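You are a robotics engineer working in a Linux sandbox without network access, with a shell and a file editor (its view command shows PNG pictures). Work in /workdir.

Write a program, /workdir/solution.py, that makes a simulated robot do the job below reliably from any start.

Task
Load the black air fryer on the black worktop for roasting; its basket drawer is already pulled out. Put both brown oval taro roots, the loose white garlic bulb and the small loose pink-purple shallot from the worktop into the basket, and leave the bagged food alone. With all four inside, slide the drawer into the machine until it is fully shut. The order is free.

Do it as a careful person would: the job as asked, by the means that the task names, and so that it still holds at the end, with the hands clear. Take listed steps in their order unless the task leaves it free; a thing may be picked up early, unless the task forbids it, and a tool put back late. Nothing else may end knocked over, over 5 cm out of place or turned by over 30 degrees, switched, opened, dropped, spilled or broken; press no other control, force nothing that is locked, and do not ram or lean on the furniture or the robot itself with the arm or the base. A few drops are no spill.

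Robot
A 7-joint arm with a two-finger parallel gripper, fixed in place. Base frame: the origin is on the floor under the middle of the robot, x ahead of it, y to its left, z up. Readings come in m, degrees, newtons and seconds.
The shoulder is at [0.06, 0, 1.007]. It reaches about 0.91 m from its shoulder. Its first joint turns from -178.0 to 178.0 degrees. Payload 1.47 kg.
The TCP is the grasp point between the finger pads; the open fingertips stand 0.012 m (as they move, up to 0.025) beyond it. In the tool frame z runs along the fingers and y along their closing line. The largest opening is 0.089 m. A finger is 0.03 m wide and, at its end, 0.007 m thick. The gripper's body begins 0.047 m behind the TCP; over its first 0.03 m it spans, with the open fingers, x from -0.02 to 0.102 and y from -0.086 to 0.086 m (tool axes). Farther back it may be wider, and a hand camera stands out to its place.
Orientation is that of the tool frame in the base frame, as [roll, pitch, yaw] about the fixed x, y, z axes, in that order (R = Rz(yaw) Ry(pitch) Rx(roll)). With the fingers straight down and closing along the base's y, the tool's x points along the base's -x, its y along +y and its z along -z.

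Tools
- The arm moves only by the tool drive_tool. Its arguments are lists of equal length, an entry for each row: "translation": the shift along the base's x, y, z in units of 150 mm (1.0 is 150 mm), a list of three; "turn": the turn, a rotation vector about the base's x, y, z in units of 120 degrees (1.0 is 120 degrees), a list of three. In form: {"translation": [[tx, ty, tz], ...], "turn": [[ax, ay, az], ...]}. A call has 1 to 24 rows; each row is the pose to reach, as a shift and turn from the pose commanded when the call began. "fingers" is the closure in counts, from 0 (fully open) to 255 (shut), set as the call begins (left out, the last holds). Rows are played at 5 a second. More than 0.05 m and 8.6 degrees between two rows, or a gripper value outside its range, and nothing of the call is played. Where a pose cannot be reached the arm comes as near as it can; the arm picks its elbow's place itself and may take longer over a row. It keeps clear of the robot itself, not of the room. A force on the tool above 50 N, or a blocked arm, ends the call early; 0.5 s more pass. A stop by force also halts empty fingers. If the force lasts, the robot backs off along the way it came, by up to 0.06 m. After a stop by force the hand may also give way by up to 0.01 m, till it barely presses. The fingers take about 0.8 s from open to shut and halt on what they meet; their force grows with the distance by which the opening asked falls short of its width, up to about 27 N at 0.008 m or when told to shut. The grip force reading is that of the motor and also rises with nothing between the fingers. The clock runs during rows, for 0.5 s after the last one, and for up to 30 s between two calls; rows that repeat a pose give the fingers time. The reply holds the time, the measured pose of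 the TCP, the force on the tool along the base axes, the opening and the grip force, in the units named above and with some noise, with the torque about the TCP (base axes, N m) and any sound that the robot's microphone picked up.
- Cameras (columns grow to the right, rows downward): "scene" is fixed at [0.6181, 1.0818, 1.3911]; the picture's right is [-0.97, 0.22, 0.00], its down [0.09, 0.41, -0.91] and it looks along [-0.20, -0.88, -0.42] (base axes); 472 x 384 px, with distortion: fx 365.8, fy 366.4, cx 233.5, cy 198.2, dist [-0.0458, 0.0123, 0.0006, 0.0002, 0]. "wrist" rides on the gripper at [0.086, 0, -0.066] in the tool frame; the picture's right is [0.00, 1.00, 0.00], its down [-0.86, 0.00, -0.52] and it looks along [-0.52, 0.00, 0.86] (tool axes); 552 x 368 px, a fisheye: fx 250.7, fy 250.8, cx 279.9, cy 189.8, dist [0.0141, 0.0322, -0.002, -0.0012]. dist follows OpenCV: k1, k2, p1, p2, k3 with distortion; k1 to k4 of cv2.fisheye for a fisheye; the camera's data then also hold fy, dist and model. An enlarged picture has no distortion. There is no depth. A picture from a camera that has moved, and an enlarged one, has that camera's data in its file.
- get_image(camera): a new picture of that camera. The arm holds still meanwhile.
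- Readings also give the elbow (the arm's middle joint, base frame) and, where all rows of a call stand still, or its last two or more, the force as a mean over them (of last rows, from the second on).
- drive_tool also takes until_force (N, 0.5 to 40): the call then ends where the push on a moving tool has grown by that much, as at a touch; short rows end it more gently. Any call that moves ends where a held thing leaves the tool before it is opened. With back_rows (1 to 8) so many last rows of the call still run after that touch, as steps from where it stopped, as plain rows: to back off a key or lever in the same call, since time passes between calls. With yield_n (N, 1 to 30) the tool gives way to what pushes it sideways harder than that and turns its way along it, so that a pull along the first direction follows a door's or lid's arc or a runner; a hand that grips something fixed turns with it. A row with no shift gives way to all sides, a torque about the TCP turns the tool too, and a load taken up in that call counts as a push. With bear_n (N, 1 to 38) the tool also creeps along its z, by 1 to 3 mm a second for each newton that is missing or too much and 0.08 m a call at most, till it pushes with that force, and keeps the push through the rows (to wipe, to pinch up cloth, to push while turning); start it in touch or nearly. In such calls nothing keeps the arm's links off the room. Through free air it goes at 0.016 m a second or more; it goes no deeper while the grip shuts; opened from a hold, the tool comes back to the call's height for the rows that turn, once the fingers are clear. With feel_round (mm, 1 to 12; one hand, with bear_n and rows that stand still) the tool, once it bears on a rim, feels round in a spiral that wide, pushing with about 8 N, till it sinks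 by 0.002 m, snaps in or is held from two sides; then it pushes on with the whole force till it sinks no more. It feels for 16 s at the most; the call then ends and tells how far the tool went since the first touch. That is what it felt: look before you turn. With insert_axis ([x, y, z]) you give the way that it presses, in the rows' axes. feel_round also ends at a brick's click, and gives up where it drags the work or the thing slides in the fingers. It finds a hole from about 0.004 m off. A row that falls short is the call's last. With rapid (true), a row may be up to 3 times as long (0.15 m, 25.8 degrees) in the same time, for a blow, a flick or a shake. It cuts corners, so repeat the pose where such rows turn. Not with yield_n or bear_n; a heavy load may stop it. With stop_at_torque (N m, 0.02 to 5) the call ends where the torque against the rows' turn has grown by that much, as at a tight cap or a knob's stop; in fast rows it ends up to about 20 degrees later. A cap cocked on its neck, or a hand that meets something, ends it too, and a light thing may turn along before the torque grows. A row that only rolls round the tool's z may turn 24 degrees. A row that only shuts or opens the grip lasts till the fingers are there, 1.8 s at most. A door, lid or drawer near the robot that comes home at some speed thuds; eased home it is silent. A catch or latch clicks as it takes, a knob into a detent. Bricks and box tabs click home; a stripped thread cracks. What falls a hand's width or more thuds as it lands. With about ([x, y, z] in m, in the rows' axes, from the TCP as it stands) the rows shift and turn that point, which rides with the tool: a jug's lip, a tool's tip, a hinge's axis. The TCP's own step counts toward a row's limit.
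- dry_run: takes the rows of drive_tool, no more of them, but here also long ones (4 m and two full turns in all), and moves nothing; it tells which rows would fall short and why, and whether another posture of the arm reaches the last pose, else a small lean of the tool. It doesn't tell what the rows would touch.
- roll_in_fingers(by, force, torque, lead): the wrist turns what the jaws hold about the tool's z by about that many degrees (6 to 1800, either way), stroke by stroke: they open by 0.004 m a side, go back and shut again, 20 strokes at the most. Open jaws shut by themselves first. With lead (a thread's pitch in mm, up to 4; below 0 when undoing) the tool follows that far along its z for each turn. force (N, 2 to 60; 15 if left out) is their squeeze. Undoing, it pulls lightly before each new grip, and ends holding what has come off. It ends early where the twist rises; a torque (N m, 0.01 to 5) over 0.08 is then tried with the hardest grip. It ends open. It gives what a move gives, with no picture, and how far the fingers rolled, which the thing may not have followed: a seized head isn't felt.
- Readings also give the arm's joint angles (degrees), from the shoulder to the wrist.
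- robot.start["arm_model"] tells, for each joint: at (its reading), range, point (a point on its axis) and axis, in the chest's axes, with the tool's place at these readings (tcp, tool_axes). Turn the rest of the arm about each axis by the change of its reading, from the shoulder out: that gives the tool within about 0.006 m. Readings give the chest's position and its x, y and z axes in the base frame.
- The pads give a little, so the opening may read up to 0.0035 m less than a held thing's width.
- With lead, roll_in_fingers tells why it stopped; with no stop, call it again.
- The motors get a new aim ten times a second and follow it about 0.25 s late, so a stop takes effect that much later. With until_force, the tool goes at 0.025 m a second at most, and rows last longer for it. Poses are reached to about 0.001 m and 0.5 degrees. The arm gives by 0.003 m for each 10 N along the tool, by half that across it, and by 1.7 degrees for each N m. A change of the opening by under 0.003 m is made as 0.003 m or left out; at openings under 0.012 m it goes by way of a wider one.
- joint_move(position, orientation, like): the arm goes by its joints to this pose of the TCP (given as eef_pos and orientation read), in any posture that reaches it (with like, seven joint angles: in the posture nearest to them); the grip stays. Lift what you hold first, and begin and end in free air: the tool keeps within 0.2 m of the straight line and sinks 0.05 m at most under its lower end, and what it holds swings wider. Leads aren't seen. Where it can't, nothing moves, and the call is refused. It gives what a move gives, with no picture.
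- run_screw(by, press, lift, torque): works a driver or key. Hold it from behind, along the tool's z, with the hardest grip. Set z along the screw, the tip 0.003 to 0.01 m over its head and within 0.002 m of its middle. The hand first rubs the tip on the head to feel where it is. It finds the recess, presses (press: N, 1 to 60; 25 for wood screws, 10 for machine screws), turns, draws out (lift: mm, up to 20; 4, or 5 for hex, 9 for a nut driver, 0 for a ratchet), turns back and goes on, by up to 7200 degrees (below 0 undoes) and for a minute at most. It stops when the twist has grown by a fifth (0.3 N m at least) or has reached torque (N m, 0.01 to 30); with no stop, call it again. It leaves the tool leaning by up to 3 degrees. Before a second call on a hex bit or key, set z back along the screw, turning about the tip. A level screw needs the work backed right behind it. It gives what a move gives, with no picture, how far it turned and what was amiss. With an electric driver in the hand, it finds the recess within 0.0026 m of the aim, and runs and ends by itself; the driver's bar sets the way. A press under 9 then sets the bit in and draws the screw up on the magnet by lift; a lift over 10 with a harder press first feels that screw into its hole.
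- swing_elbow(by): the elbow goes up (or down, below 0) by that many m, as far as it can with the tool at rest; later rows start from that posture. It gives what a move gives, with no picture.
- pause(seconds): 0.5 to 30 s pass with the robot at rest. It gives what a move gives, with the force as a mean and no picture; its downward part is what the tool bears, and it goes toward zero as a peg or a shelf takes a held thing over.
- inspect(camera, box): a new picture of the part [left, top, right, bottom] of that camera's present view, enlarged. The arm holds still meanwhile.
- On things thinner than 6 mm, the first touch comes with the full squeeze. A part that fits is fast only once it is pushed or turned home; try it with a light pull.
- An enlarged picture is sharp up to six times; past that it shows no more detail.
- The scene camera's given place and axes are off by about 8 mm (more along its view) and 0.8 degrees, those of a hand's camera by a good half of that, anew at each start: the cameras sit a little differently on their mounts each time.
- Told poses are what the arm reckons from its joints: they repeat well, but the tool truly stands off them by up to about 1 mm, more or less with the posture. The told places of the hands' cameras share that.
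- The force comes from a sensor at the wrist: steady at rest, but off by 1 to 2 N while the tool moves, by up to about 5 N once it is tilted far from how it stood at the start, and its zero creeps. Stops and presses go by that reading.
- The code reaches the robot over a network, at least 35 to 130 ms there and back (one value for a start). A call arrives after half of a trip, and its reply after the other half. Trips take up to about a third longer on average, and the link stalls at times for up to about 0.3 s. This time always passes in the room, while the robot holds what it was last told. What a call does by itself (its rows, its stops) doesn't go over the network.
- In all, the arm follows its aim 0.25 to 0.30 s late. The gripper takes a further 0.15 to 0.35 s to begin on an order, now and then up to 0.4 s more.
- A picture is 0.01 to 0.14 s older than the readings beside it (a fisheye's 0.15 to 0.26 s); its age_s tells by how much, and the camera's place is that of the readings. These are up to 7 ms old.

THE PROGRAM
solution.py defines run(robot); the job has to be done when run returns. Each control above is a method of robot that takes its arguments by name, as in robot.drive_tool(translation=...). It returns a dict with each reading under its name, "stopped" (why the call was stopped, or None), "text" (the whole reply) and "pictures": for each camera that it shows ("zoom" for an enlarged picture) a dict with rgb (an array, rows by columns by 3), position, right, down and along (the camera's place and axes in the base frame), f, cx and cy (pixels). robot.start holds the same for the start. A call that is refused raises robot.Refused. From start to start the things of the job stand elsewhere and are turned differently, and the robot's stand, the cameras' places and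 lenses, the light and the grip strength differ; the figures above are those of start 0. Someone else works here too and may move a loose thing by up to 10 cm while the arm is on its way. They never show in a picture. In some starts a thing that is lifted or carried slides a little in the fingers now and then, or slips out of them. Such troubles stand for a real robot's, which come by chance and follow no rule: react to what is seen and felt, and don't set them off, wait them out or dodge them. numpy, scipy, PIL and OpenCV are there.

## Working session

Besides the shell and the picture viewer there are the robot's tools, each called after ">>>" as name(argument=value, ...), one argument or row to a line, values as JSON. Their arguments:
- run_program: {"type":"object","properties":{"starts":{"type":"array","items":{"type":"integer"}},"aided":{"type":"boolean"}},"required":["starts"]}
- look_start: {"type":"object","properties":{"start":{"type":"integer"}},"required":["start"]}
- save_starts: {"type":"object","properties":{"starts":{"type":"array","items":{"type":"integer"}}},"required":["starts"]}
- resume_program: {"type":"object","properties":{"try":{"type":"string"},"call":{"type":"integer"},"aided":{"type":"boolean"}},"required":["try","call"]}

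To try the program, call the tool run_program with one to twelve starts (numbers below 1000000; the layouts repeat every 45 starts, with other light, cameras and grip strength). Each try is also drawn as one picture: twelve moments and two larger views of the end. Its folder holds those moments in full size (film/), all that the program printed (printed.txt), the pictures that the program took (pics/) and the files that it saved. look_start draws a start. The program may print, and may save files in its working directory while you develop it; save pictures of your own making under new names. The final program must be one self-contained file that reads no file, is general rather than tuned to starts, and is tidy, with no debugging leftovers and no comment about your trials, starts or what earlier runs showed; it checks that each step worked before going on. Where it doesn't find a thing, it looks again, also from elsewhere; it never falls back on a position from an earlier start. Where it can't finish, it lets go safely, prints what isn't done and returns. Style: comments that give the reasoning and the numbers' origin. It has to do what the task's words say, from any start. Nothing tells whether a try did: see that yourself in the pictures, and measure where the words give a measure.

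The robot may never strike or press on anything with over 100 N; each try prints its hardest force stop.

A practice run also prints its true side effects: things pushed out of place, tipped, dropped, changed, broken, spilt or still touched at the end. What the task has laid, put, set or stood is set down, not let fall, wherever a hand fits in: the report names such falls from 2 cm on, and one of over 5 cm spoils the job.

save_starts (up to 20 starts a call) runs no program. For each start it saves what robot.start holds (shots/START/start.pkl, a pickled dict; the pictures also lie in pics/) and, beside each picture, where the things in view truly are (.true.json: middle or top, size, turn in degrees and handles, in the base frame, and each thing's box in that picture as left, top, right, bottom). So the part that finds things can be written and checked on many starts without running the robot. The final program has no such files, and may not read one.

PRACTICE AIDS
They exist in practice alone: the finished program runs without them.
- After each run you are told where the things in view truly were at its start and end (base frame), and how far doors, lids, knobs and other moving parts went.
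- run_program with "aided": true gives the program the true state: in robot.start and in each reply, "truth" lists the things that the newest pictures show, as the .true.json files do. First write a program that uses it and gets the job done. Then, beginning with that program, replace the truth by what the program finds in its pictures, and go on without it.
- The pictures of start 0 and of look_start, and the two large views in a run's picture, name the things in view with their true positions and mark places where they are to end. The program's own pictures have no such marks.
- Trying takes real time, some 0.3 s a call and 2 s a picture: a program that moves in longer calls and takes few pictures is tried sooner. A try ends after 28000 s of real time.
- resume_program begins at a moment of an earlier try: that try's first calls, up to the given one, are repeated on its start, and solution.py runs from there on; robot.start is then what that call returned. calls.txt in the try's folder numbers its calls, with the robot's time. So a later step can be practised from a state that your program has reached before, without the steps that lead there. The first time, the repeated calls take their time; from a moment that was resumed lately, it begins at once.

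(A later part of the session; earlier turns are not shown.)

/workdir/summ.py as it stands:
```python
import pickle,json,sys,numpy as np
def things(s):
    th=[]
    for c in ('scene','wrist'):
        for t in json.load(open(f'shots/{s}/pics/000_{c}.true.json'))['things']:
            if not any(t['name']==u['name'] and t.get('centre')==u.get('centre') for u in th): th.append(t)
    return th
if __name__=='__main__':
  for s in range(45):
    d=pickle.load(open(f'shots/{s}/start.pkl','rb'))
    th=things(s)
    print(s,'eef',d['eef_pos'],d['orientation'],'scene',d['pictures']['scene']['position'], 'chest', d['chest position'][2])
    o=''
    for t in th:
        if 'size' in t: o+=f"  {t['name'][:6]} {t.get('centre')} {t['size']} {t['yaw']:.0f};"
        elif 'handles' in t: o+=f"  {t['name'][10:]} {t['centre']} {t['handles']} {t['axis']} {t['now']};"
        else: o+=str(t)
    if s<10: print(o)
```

```bash
cd /workdir; cat > summ2.py <<'E'
from summ import *
for s in range(45):
    th=things(s)
    dr=[t for t in th if t['name']=='air fryer drawer']
    if not dr: print(s,'no drawer'); continue
    dr=dr[0]
    a=-np.array(dr['axis'][:2]); a/=np.linalg.norm(a); l=np.array([-a[1],a[0]])
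    h=np.array(dr['handles'][0])
    front=h[:2]+a*dr['now']
    o=f"{s:2d} h={h} ang={np.degrees(np.arctan2(a[1],a[0])):.0f} now={dr['now']:.3f} | "
    for t in th:
        if t['name'] in('taro root','garlic bulb','shallot'):
            c=np.array(t['centre']); q=c[:2]-front
            o+=f"{t['name'][0]}({q@a:.3f},{q@l:.3f},{c[2]:.3f} r{np.hypot(c[0]-.06,c[1]):.2f}) "
    print(o)
E
python3 summ2.py
cat > mont.py <<'E'
import sys,cv2,numpy as np
def mont(files,out,cols=3,scale=1):
    ims=[cv2.imread(f) for f in files]
    h=max(i.shape[0] for i in ims); w=max(i.shape[1] for i in ims)
    rows=(len(ims)+cols-1)//cols
    M=np.zeros((rows*h,cols*w,3),np.uint8)
    for k,(i,f) in enumerate(zip(ims,files)):
        i=i.copy(); cv2.putText(i,f[-34:],(3,12),0,0.4,(0,255,255),1)
        M[k//cols*h:k//cols*h+i.shape[0],k%cols*w:k%cols*w+i.shape[1]]=i
    if scale!=1: M=cv2.resize(M,None,fx=scale,fy=scale,interpolation=cv2.INTER_AREA if scale<1 else cv2.INTER_CUBIC)
    cv2.imwrite(out,M)
if __name__=='__main__':
    mont(sys.argv[3:],sys.argv[1],int(sys.argv[2]))
E
mkdir -p v; python3 mont.py v/a.png 4 $(for i in $(seq 0 11); do echo shots/$i/pics/000_scene.png; done); python3 mont.py v/b.png 3 $(for i in $(seq 0 11); do echo shots/$i/pics/000_wrist.png; done)
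```

```text
 0 h=[0.348 0.09  0.955] ang=-0 now=0.200 | t(-0.005,0.257,0.841 r0.59) t(-0.028,0.383,0.841 r0.66) g(0.091,0.308,0.837 r0.70) s(-0.027,0.483,0.833 r0.74) 
 1 h=[0.112 0.31  0.955] ang=45 now=0.200 | t(0.002,0.267,0.841 r0.64) t(0.001,0.342,0.841 r0.70) g(-0.043,0.161,0.837 r0.54) s(0.085,0.255,0.833 r0.70) 
 2 h=[0.147 0.345 0.955] ang=45 now=0.200 | t(0.029,0.225,0.841 r0.67) t(-0.006,0.383,0.841 r0.75) g(0.072,0.330,0.837 r0.77) s(-0.035,0.178,0.833 r0.59) 
 3 h=[0.348 0.09  0.955] ang=-0 now=0.200 | t(-0.028,0.240,0.841 r0.57) t(-0.009,0.337,0.841 r0.64) g(0.043,0.244,0.837 r0.63) s(-0.001,0.142,0.833 r0.54) 
 4 h=[0.147 0.274 0.955] ang=45 now=0.200 | t(0.018,0.322,0.841 r0.66) t(0.016,0.447,0.841 r0.75) g(-0.023,0.215,0.837 r0.55) s(-0.047,0.353,0.833 r0.63) 
 5 h=[0.311 0.09  0.955] ang=-0 now=0.187 | t(-0.034,0.292,0.841 r0.56) t(0.065,0.236,0.841 r0.60) g(0.092,0.323,0.837 r0.67) s(0.047,0.540,0.833 r0.80) 
 6 h=[0.348 0.09  0.955] ang=-0 now=0.200 | t(-0.026,0.195,0.841 r0.54) t(-0.019,0.525,0.841 r0.77) g(0.085,0.225,0.837 r0.65) s(-0.030,0.432,0.833 r0.69) 
 7 h=[0.348 0.09  0.955] ang=-0 now=0.200 | t(-0.025,0.220,0.841 r0.56) t(0.010,0.499,0.841 r0.77) g(0.080,0.279,0.837 r0.68) s(0.031,0.372,0.833 r0.69) 
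 8 h=[0.348 0.09  0.955] ang=-0 now=0.200 | t(-0.017,0.425,0.841 r0.70) t(-0.006,0.525,0.841 r0.78) g(0.064,0.243,0.837 r0.64) s(0.092,0.319,0.833 r0.71) 
 9 h=[0.398 0.09  0.955] ang=-0 now=0.200 | t(-0.006,0.176,0.841 r0.59) t(0.067,0.328,0.841 r0.74) g(0.073,0.231,0.837 r0.69) s(0.128,0.349,0.833 r0.80) 
10 h=[0.348 0.09  0.955] ang=-0 now=0.200 | t(-0.009,0.219,0.841 r0.57) t(-0.014,0.398,0.841 r0.68) g(-0.007,0.307,0.837 r0.62) s(-0.043,0.469,0.833 r0.71) 
11 h=[0.301 0.148 0.955] ang=-1 now=0.197 | t(-0.016,0.230,0.841 r0.57) t(-0.023,0.395,0.841 r0.69) g(0.094,0.230,0.837 r0.65) s(0.101,0.313,0.833 r0.71) 
12 h=[0.311 0.09  0.955] ang=-0 now=0.187 | t(-0.007,0.250,0.841 r0.55) t(0.019,0.406,0.841 r0.67) g(0.102,0.341,0.837 r0.69) s(-0.048,0.458,0.833 r0.67) 
13 h=[0.147 0.274 0.955] ang=45 now=0.200 | t(-0.012,0.197,0.841 r0.55) t(-0.001,0.429,0.841 r0.72) g(-0.046,0.296,0.837 r0.59) s(-0.008,0.355,0.833 r0.66) 
14 h=[0.312 0.09  0.955] ang=-0 now=0.186 | t(-0.037,0.279,0.841 r0.54) t(-0.029,0.360,0.841 r0.61) g(0.040,0.391,0.837 r0.68) s(-0.014,0.429,0.833 r0.67) 
15 h=[0.348 0.09  0.955] ang=-0 now=0.200 | t(0.002,0.154,0.841 r0.55) t(-0.013,0.510,0.841 r0.77) g(0.070,0.293,0.837 r0.68) s(-0.013,0.231,0.833 r0.57) 
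16 h=[ 0.31  -0.112  0.955] ang=-45 now=0.200 | t(-0.024,0.279,0.841 r0.57) t(-0.023,0.547,0.841 r0.78) g(-0.040,0.362,0.837 r0.62) s(0.038,0.385,0.833 r0.69) 
17 h=[0.301 0.148 0.955] ang=-1 now=0.197 | t(0.064,0.306,0.841 r0.68) t(-0.031,0.334,0.841 r0.63) g(0.041,0.219,0.837 r0.60) s(-0.014,0.450,0.833 r0.74) 
18 h=[ 0.274 -0.147  0.955] ang=-45 now=0.200 | t(-0.023,0.153,0.841 r0.48) t(0.006,0.276,0.841 r0.56) g(0.004,0.443,0.837 r0.67) s(-0.032,0.538,0.833 r0.72) 
19 h=[0.316 0.09  0.955] ang=-0 now=0.182 | t(-0.039,0.263,0.841 r0.53) t(0.006,0.385,0.841 r0.65) g(0.043,0.254,0.837 r0.59) s(-0.044,0.513,0.833 r0.72) 
20 h=[ 0.31  -0.182  0.955] ang=-45 now=0.200 | t(-0.001,0.308,0.841 r0.62) t(-0.030,0.496,0.841 r0.72) g(0.046,0.231,0.837 r0.62) s(-0.019,0.417,0.833 r0.67) 
21 h=[0.31  0.09  0.955] ang=-0 now=0.188 | t(-0.032,0.274,0.841 r0.55) t(0.019,0.381,0.841 r0.66) g(0.038,0.219,0.837 r0.57) s(0.036,0.304,0.833 r0.62) 
22 h=[0.315 0.09  0.955] ang=-0 now=0.183 | t(-0.033,0.184,0.841 r0.49) t(-0.039,0.501,0.841 r0.71) g(-0.036,0.380,0.837 r0.62) s(0.021,0.459,0.833 r0.72) 
23 h=[ 0.09  -0.298  0.955] ang=-90 now=0.200 | t(-0.017,0.443,0.841 r0.67) t(0.069,0.276,0.841 r0.64) g(-0.020,0.267,0.837 r0.56) s(0.013,0.173,0.833 r0.55) 
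24 h=[ 0.31  -0.112  0.955] ang=-45 now=0.200 | t(0.000,0.162,0.841 r0.52) t(0.016,0.354,0.841 r0.65) g(0.048,0.269,0.837 r0.62) s(0.023,0.487,0.833 r0.76) 
25 h=[0.31  0.09  0.955] ang=-0 now=0.188 | t(-0.022,0.309,0.841 r0.58) t(0.021,0.544,0.841 r0.78) g(0.037,0.404,0.837 r0.69) s(0.014,0.465,0.833 r0.72) 
26 h=[0.182 0.31  0.955] ang=45 now=0.200 | t(0.001,0.255,0.841 r0.64) t(0.032,0.369,0.841 r0.74) g(0.072,0.240,0.837 r0.69) s(-0.036,0.150,0.833 r0.55) 
27 h=[0.182 0.31  0.955] ang=45 now=0.200 | t(0.000,0.204,0.841 r0.61) t(-0.008,0.344,0.841 r0.69) g(0.101,0.253,0.837 r0.72) s(0.006,0.453,0.833 r0.78) 
28 h=[0.303 0.149 0.955] ang=-1 now=0.194 | t(-0.007,0.189,0.841 r0.55) t(-0.006,0.334,0.841 r0.65) g(0.092,0.298,0.837 r0.69) s(-0.038,0.430,0.833 r0.71) 
29 h=[ 0.345 -0.218  0.955] ang=-45 now=0.200 | t(0.057,0.308,0.841 r0.71) t(-0.024,0.429,0.841 r0.71) g(0.054,0.218,0.837 r0.66) s(-0.025,0.509,0.833 r0.77) 
30 h=[0.309 0.09  0.955] ang=-0 now=0.189 | t(-0.030,0.218,0.841 r0.51) t(0.000,0.495,0.841 r0.73) g(0.085,0.249,0.837 r0.62) s(0.048,0.318,0.833 r0.63) 
31 h=[0.321 0.09  0.955] ang=-0 now=0.177 | t(-0.021,0.163,0.841 r0.49) t(0.030,0.504,0.841 r0.76) g(0.064,0.217,0.837 r0.59) s(-0.050,0.435,0.833 r0.65) 
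32 h=[0.316 0.094 0.955] ang=-1 now=0.182 | t(-0.006,0.467,0.841 r0.71) t(-0.004,0.384,0.841 r0.65) g(0.043,0.271,0.837 r0.60) s(-0.026,0.291,0.833 r0.56) 
33 h=[0.304 0.148 0.955] ang=-1 now=0.193 | t(-0.035,0.225,0.841 r0.55) t(0.014,0.394,0.841 r0.71) g(0.040,0.234,0.837 r0.61) s(-0.040,0.483,0.833 r0.75) 
34 h=[ 0.31  -0.112  0.955] ang=-45 now=0.200 | t(0.052,0.286,0.841 r0.64) t(-0.023,0.433,0.841 r0.68) g(-0.039,0.336,0.837 r0.60) s(0.156,0.344,0.833 r0.75) 
35 h=[0.31  0.09  0.955] ang=-0 now=0.188 | t(-0.021,0.264,0.841 r0.55) t(0.058,0.301,0.841 r0.63) g(-0.007,0.458,0.837 r0.70) s(-0.015,0.521,0.833 r0.74) 
36 h=[0.307 0.147 0.955] ang=-2 now=0.139 | t(-0.001,0.180,0.841 r0.51) t(0.015,0.414,0.841 r0.69) g(-0.031,0.263,0.837 r0.55) s(0.043,0.336,0.833 r0.65) 
37 h=[ 0.274 -0.147  0.955] ang=-45 now=0.200 | t(-0.032,0.283,0.841 r0.54) t(-0.035,0.475,0.841 r0.67) g(0.059,0.301,0.837 r0.62) s(-0.020,0.155,0.833 r0.48) 
38 h=[0.147 0.274 0.955] ang=45 now=0.200 | t(-0.011,0.347,0.841 r0.65) t(0.021,0.452,0.841 r0.75) g(0.060,0.250,0.837 r0.64) s(-0.043,0.283,0.833 r0.59) 
39 h=[ 0.345 -0.147  0.955] ang=-45 now=0.200 | t(-0.037,0.227,0.841 r0.57) t(0.022,0.485,0.841 r0.79) g(0.040,0.263,0.837 r0.65) s(-0.012,0.376,0.833 r0.68) 
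40 h=[0.311 0.09  0.955] ang=-0 now=0.187 | t(-0.030,0.260,0.841 r0.54) t(-0.013,0.162,0.841 r0.49) g(0.062,0.213,0.837 r0.58) s(0.051,0.409,0.833 r0.70) 
41 h=[ 0.345 -0.218  0.955] ang=-45 now=0.200 | t(-0.014,0.179,0.841 r0.59) t(0.007,0.395,0.841 r0.72) g(0.103,0.344,0.837 r0.77) s(-0.008,0.508,0.833 r0.78) 
42 h=[0.31  0.09  0.955] ang=-0 now=0.188 | t(-0.045,0.163,0.841 r0.47) t(-0.021,0.538,0.841 r0.75) g(0.096,0.329,0.837 r0.68) s(-0.036,0.424,0.833 r0.65) 
43 h=[0.311 0.091 0.955] ang=-0 now=0.187 | t(-0.034,0.273,0.841 r0.54) t(-0.011,0.486,0.841 r0.72) g(0.087,0.242,0.837 r0.62) s(0.058,0.304,0.833 r0.63) 
44 h=[0.147 0.274 0.955] ang=45 now=0.200 | t(-0.035,0.211,0.841 r0.54) t(-0.016,0.315,0.841 r0.63) g(0.096,0.250,0.837 r0.67) s(0.035,0.448,0.833 r0.76) 
```

View /workdir/v/a.png

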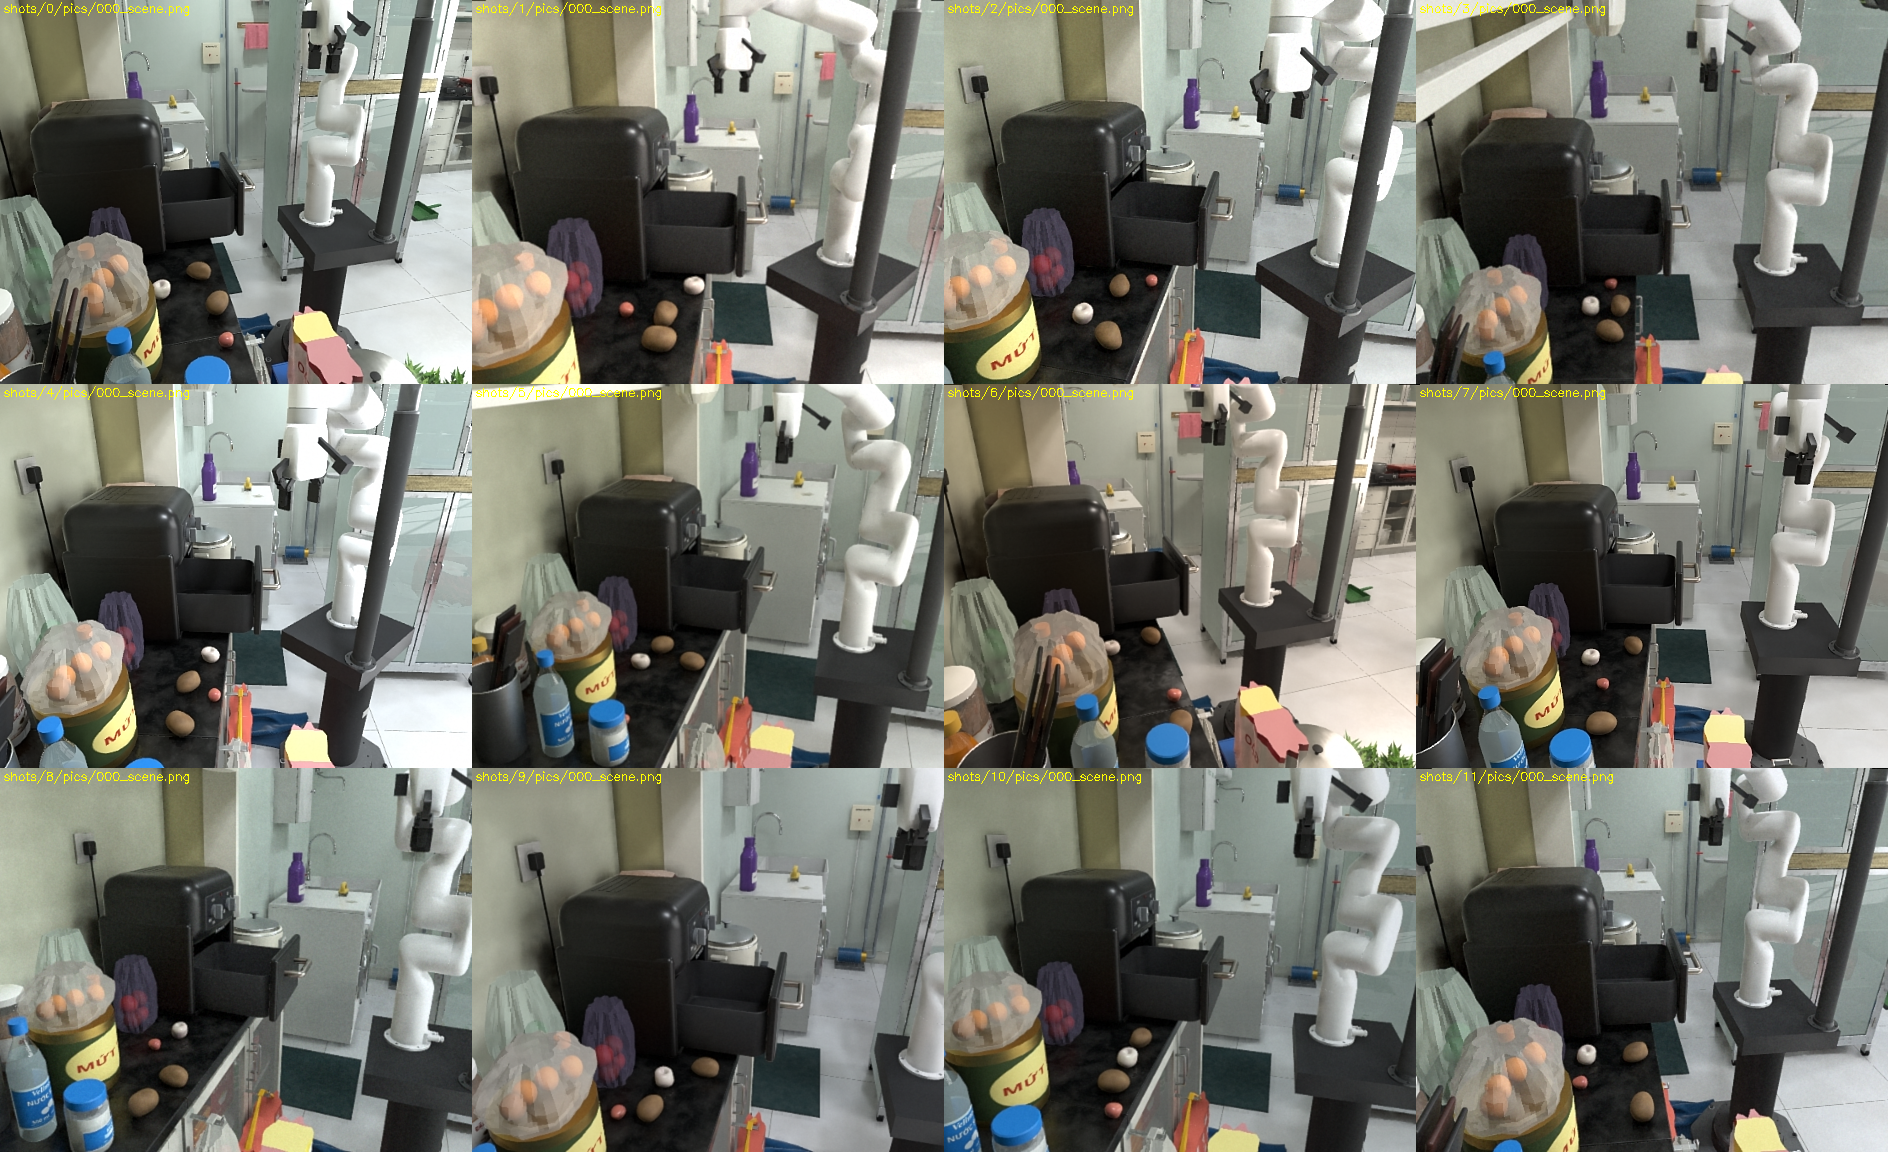

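View /workdir/v/b.png

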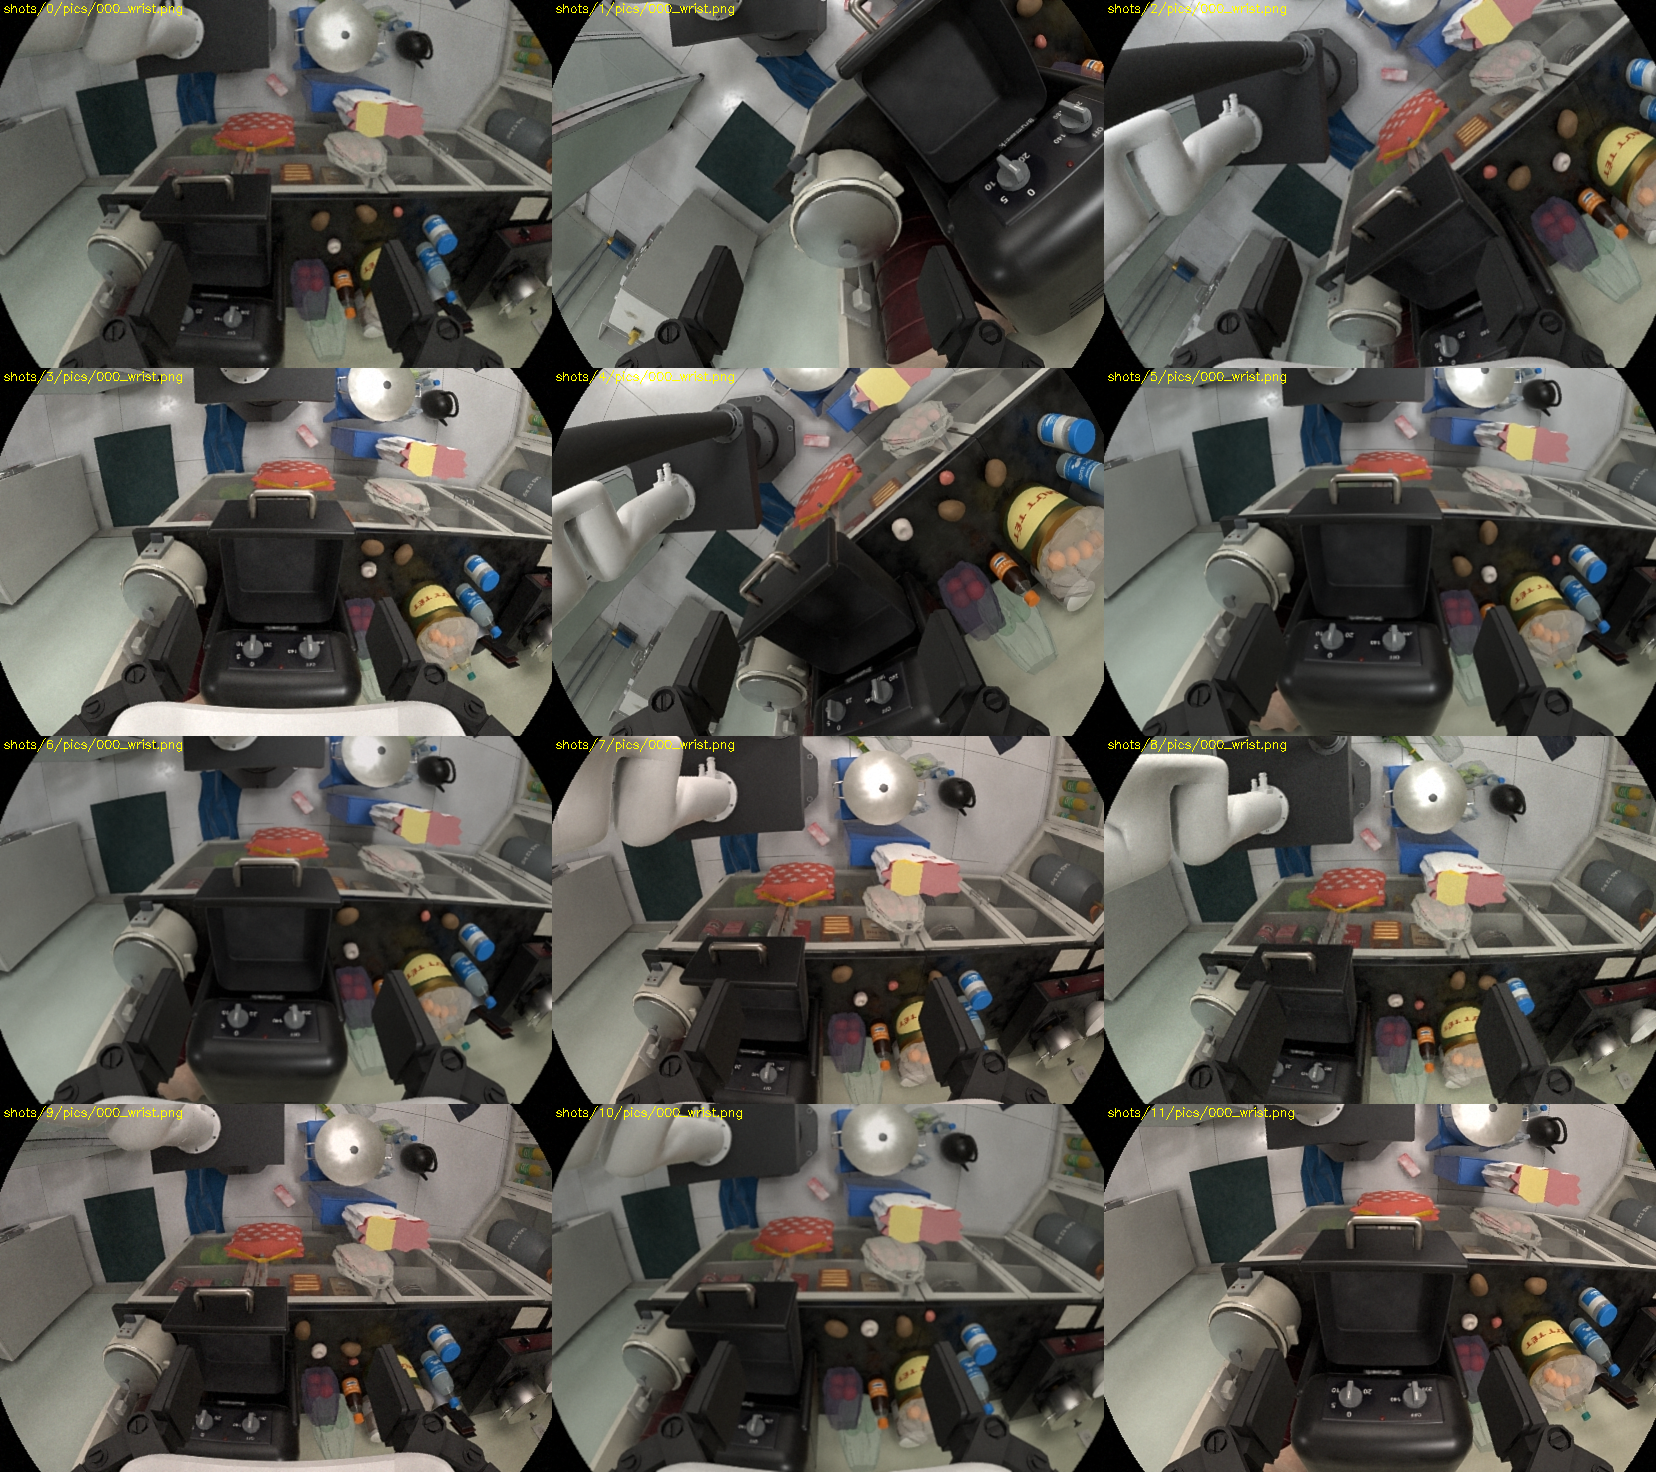

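```bash
cd /workdir; python3 mont.py v/a.png 4 $(for i in 16 18 23 26 31 34 36 37 38 41 43 44; do echo shots/$i/pics/000_scene.png; done); python3 mont.py v/b.png 3 $(for i in 16 18 23 26 31 34 36 37 38 41 43 44; do echo shots/$i/pics/000_wrist.png; done); python3 - <<'E'
from summ import *
seen={}
for s in range(45):
    th=things(s)
    dr=[t for t in th if t['name']=='air fryer drawer'][0]
    a=-np.array(dr['axis'][:2]); a/=np.linalg.norm(a); l=np.array([-a[1],a[0]])
    h=np.array(dr['handles'][0])
    front=h[:2]+a*dr['now']
    for t in th:
        if t['name'] not in('taro root','garlic bulb','shallot'):
            c=t.get('centre') or t.get('top'); c=np.array(c); q=c[:2]-front
            seen.setdefault(t['name'],[]).append((s,round(q@a,3),round(q@l,3),c[2],t.get('size'),t.get('foot_top_z')))
for k,v in seen.items(): print(k,len(v),v[:2], np.ptp([x[1:3] for x in v],axis=0))
E
```

```text
air fryer drawer 45 [(0, np.float64(-0.09), np.float64(0.0), np.float64(0.911), None, None), (1, np.float64(-0.09), np.float64(0.001), np.float64(0.911), None, None)] [0.061 0.002]
air fryer heat dial 33 [(0, np.float64(0.039), np.float64(0.052), np.float64(1.103), None, None), (1, np.float64(0.039), np.float64(0.052), np.float64(1.103), None, None)] [0.001 0.   ]
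market bag 18 [(0, np.float64(-0.004), np.float64(0.127), np.float64(1.665), [0.209, 0.085, 0.441], [1.445, 1.886]), (3, np.float64(-0.004), np.float64(0.127), np.float64(1.665), [0.209, 0.085, 0.441], [1.445, 1.886])] [0.003 0.003]
air fryer basket 29 [(1, np.float64(-0.008), np.float64(0.001), np.float64(0.848), [0.22, 0.22], None), (3, np.float64(-0.008), np.float64(0.0), np.float64(0.848), [0.22, 0.22], None)] [0.061 0.001]
air fryer timer dial 27 [(1, np.float64(0.039), np.float64(-0.052), np.float64(1.103), None, None), (2, np.float64(0.04), np.float64(-0.052), np.float64(1.103), None, None)] [0.001 0.001]
rice cooker lid 7 [(1, np.float64(0.047), np.float64(-0.302), np.float64(1.004), [0.172, 0.172, 0.047], [0.981, 1.028]), (24, np.float64(0.047), np.float64(-0.302), np.float64(1.004), [0.172, 0.172, 0.047], [0.981, 1.028])] [0.001 0.   ]
rice cooker lever 6 [(1, np.float64(-0.079), np.float64(-0.302), np.float64(0.891), None, None), (24, np.float64(-0.079), np.float64(-0.302), np.float64(0.891), None, None)] [0.001 0.   ]
rice cooker pot 6 [(1, np.float64(0.047), np.float64(-0.302), np.float64(0.923), [0.166, 0.166, 0.125], [0.86, 0.985]), (24, np.float64(0.047), np.float64(-0.302), np.float64(0.923), [0.166, 0.166, 0.125], [0.86, 0.985])] [0.001 0.   ]
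rice cooker 5 [(1, np.float64(0.041), np.float64(-0.302), np.float64(0.895), [0.236, 0.212, 0.15], [0.82, 0.97]), (24, np.float64(0.041), np.float64(-0.302), np.float64(0.895), [0.236, 0.212, 0.15], [0.82, 0.97])] [0.001 0.   ]
air fryer 11 [(1, np.float64(0.2), np.float64(-0.0), np.float64(1.01), [0.324, 0.303, 0.38], [0.82, 1.2]), (14, np.float64(0.2), np.float64(0.0), np.float64(1.01), [0.324, 0.303, 0.38], [0.82, 1.2])] [0.001 0.002]
rice cooker plug 3 [(1, np.float64(0.176), np.float64(-0.392), np.float64(1.02), [0.036, 0.04, 0.043], [1.0, 1.04]), (24, np.float64(0.177), np.float64(-0.392), np.float64(1.02), [0.036, 0.04, 0.043], [1.0, 1.04])] [0.001 0.   ]
peach cloth 5 [(1, np.float64(0.296), np.float64(-0.269), np.float64(1.156), None, None), (24, np.float64(0.296), np.float64(-0.27), np.float64(1.156), None, None)] [0.002 0.001]
basket lid 3 [(1, np.float64(0.307), np.float64(-0.285), np.float64(1.138), [0.24, 0.24, 0.036], [1.12, 1.156]), (24, np.float64(0.307), np.float64(-0.285), np.float64(1.138), [0.24, 0.24, 0.036], [1.12, 1.156])] [0. 0.]
bag of dried chillies 2 [(14, np.float64(0.191), np.float64(0.239), np.float64(0.915), [0.121, 0.101, 0.19], [0.82, 1.01]), (40, np.float64(0.192), np.float64(0.239), np.float64(0.915), [0.121, 0.101, 0.19], [0.82, 1.01])] [0.001 0.   ]
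```

View /workdir/v/a.png

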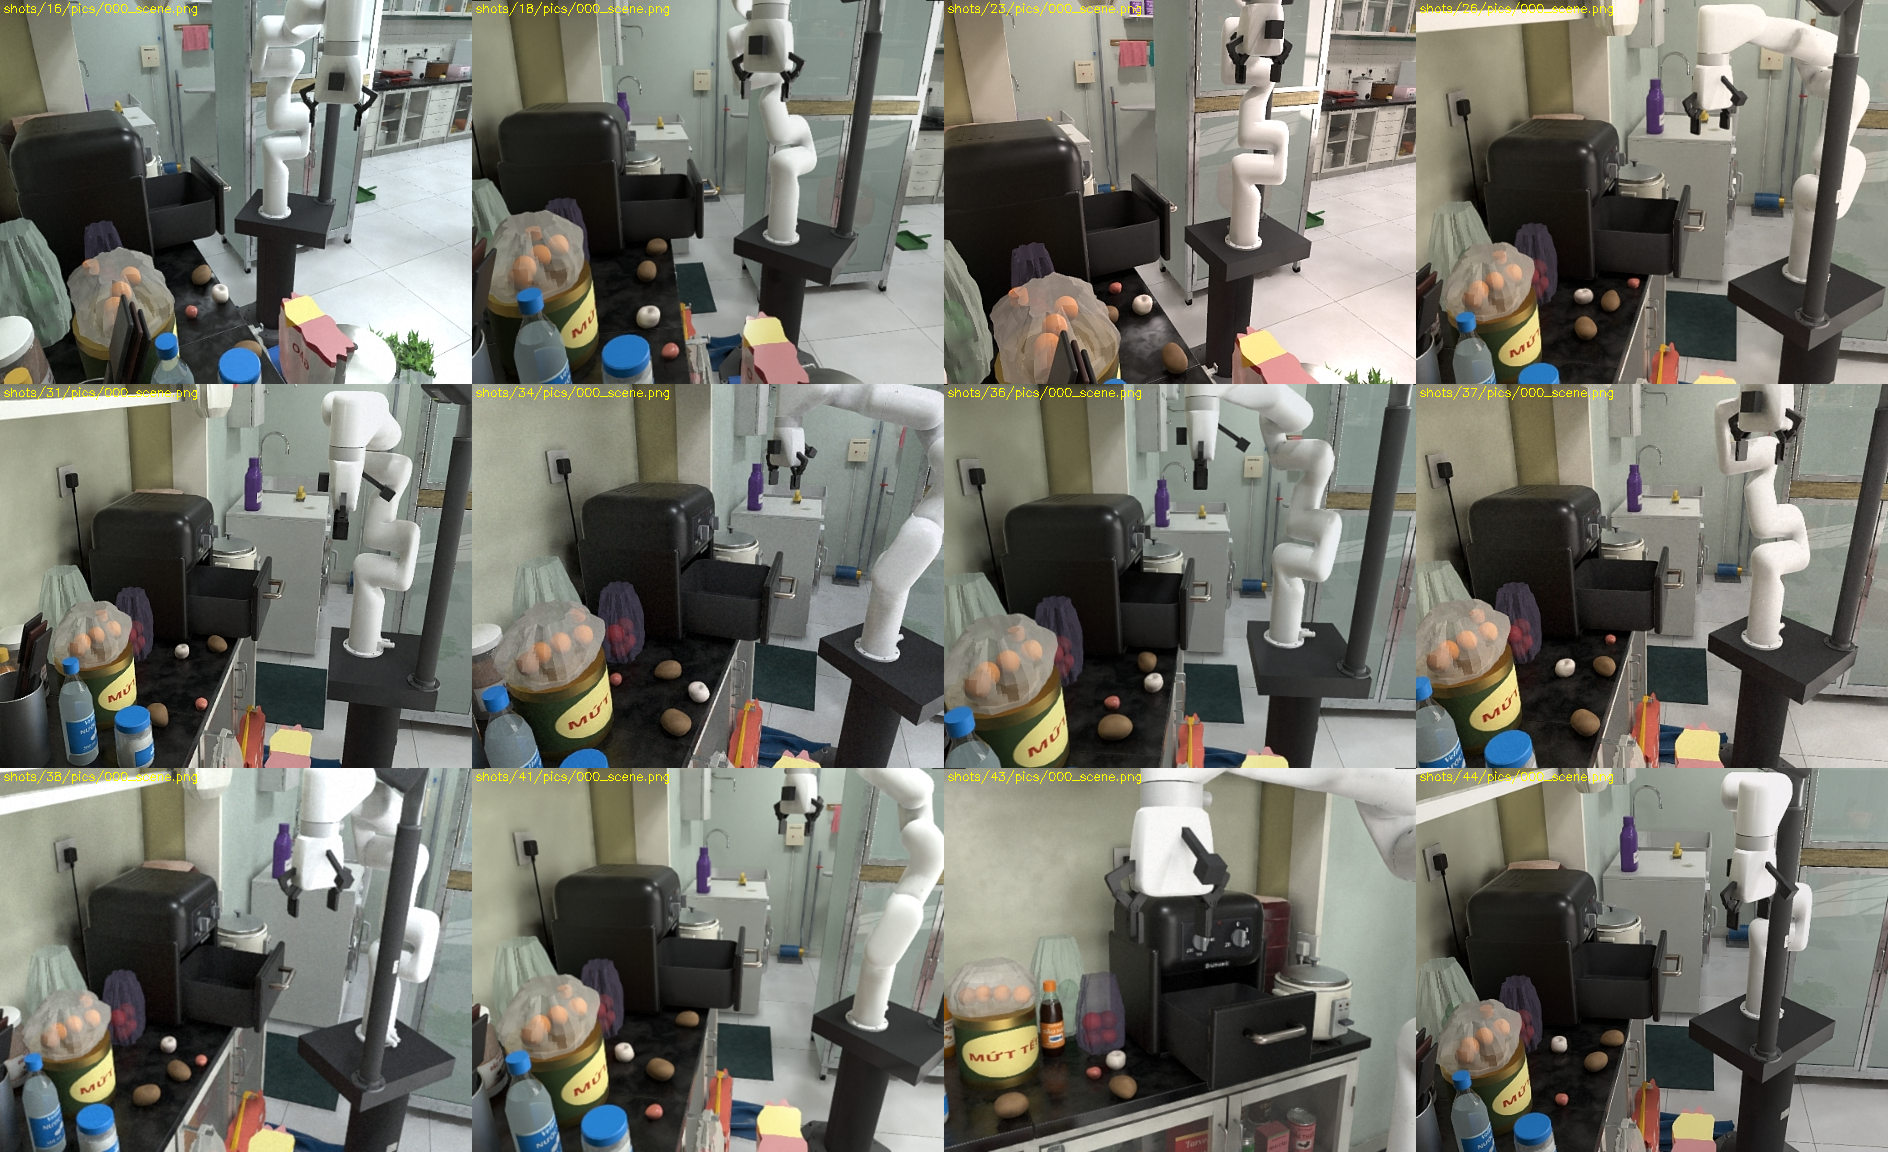

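View /workdir/v/b.png

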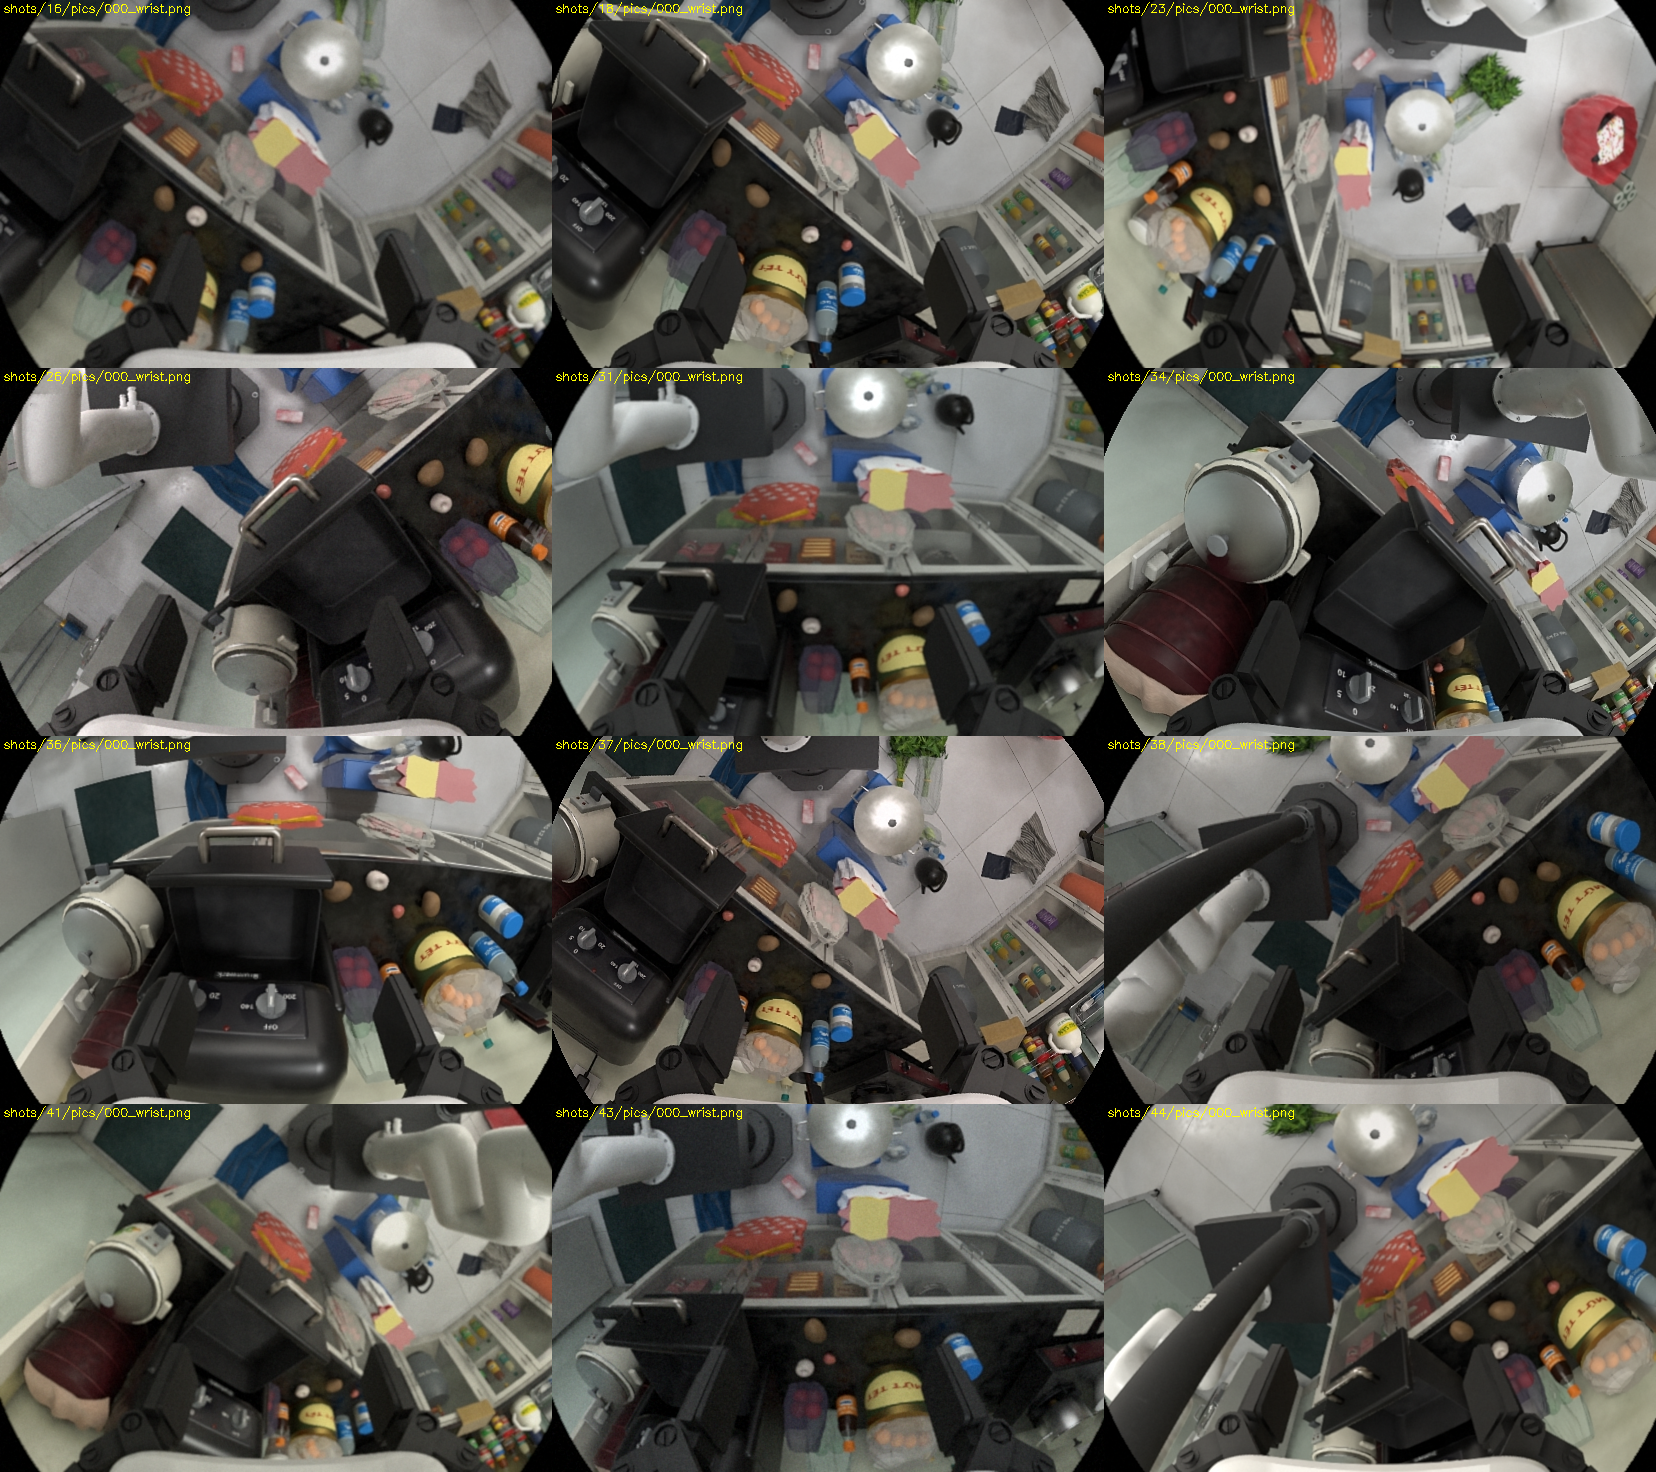

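```bash
cd /workdir; mkdir -p dev; cat > dev/explib.py <<'E'
import numpy as np, pickle
from scipy.spatial.transform import Rotation as Rot
def Rz(d): return Rot.from_euler('z',d,degrees=True).as_matrix()
def Ry(d): return Rot.from_euler('y',d,degrees=True).as_matrix()
def Rx(d): return Rot.from_euler('x',d,degrees=True).as_matrix()
DOWN=np.diag([-1.,1,-1])
class Arm:
    def __init__(s,robot):
        s.r=robot; s.last=robot.start; s.log=[]
    def pose(s):
        return np.array(s.last['eef_pos']),Rot.from_euler('xyz',s.last['orientation'],degrees=True).as_matrix()
    def go(s,p,R=None,step=0.04,**kw):
        while True:
            p0,R0=s.pose()
            if R is None: R=R0
            d=np.array(p)-p0; rv=Rot.from_matrix(R@R0.T).as_rotvec(degrees=True)
            n=max(1,int(np.ceil(max(np.linalg.norm(d)/step,np.linalg.norm(rv)/8))))
            m=min(n,23)
            f=list((np.arange(m)+1)/n); f.append(f[-1])
            s.last=s.r.drive_tool(translation=[(d*k/0.15).tolist() for k in f],turn=[(rv*k/120).tolist() for k in f],**kw)
            print('go',np.round(p,3),'->',s.last['eef_pos'],s.last['orientation'],s.last['joint angles'],s.last['force'],s.last['finger_gap'],s.last['stopped'],list(s.last.get('pictures',{})))
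            if m==n or s.last['stopped']: return s.last
    def shot(s,cam,box=None,tag=''):
        r=s.r.get_image(camera=cam) if box is None else s.r.inspect(camera=cam,box=[int(b) for b in box])
        s.log.append((tag,{k:v for k,v in r.items()},{k:v for k,v in s.last.items() if k!='pictures'}))
        return r
    def save(s,name='log.pkl'):
        pickle.dump(s.log,open(name,'wb'))
def pin(cam,P):
    d=np.array(P)-cam['position']; z=d@cam['along']
    return np.array([cam['cx']+cam['f']*(d@cam['right'])/z,cam['cy']+cam['f']*(d@cam['down'])/z])
E
cat dev/explib.py > solution.py; cat >> solution.py <<'E'
def run(robot):
    A=Arm(robot); sc=robot.start['pictures']['scene']
    P=np.array([0.30,0.50,1.12])
    r=A.go([0.30,0.50,1.25],DOWN)
    print(r['text']); print(r.keys())
    def zoom(tag):
        p,R=A.pose(); c=pin(sc,p-0.11*R[:,2]); h=75
        r=A.shot('scene',[c[0]-h,c[1]-h,c[0]+h,c[1]+h],tag); return r
    # tool z across the line of sight
    look=P-sc['position']; look/=np.linalg.norm(look)
    z=np.array([0,0,-1.]); z-=look*(z@look); z/=np.linalg.norm(z)
    y=-look; x=np.cross(y,z); R0=np.c_[x,y,z]
    A.go(P,R0); r=zoom('side'); print(r['text'],r.keys(),{k:(v if k!='rgb' else v.shape) for k,v in r['pictures']['zoom'].items()})
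    A.go(P,R0@Rz(-90)); zoom('front open')
    for c in (100,170,255):
        A.go(P,R0@Rz(-90),fingers=c); A.go(P,R0@Rz(-90)); zoom('front %d'%c); A.shot('wrist',tag='fingers %d'%c)
    A.go(P,R0,fingers=0)
    A.go([0.35,0.4,1.25],DOWN); A.shot('wrist',tag='v')
    for p,R in [([0.5,0.45,1.2],Ry(20)@DOWN),([0.55,0.35,1.2],Ry(15)@DOWN),([0.55,0.55,1.2],Ry(15)@DOWN),([0.45,0.6,1.1],DOWN),([0.45,0.45,1.0],Ry(-15)@DOWN),([0.45,0.33,1.1],DOWN),
                ([0.42,0.3,1.25],DOWN),([0.45,0.09,1.25],Ry(10)@DOWN),([0.52,0.09,1.25],Ry(20)@DOWN),([0.45,0.09,1.12],Ry(0)@DOWN),([0.36,0.09,1.15],Ry(-10)@DOWN),([0.33,0.09,1.12],Ry(-25)@DOWN),([0.4,-0.05,1.15],DOWN),([0.35,0.2,1.15],DOWN)]:
        A.go(p,R); A.shot('wrist',tag='v')
    c=pin(sc,[0.5,0.09,1.0])
    A.go([0.25,0.3,1.3],DOWN)
    A.shot('scene',[c[0]-90,c[1]-75,c[0]+70,c[1]+85],'fryer')
    A.save()
E
```

```text
(no output)
```

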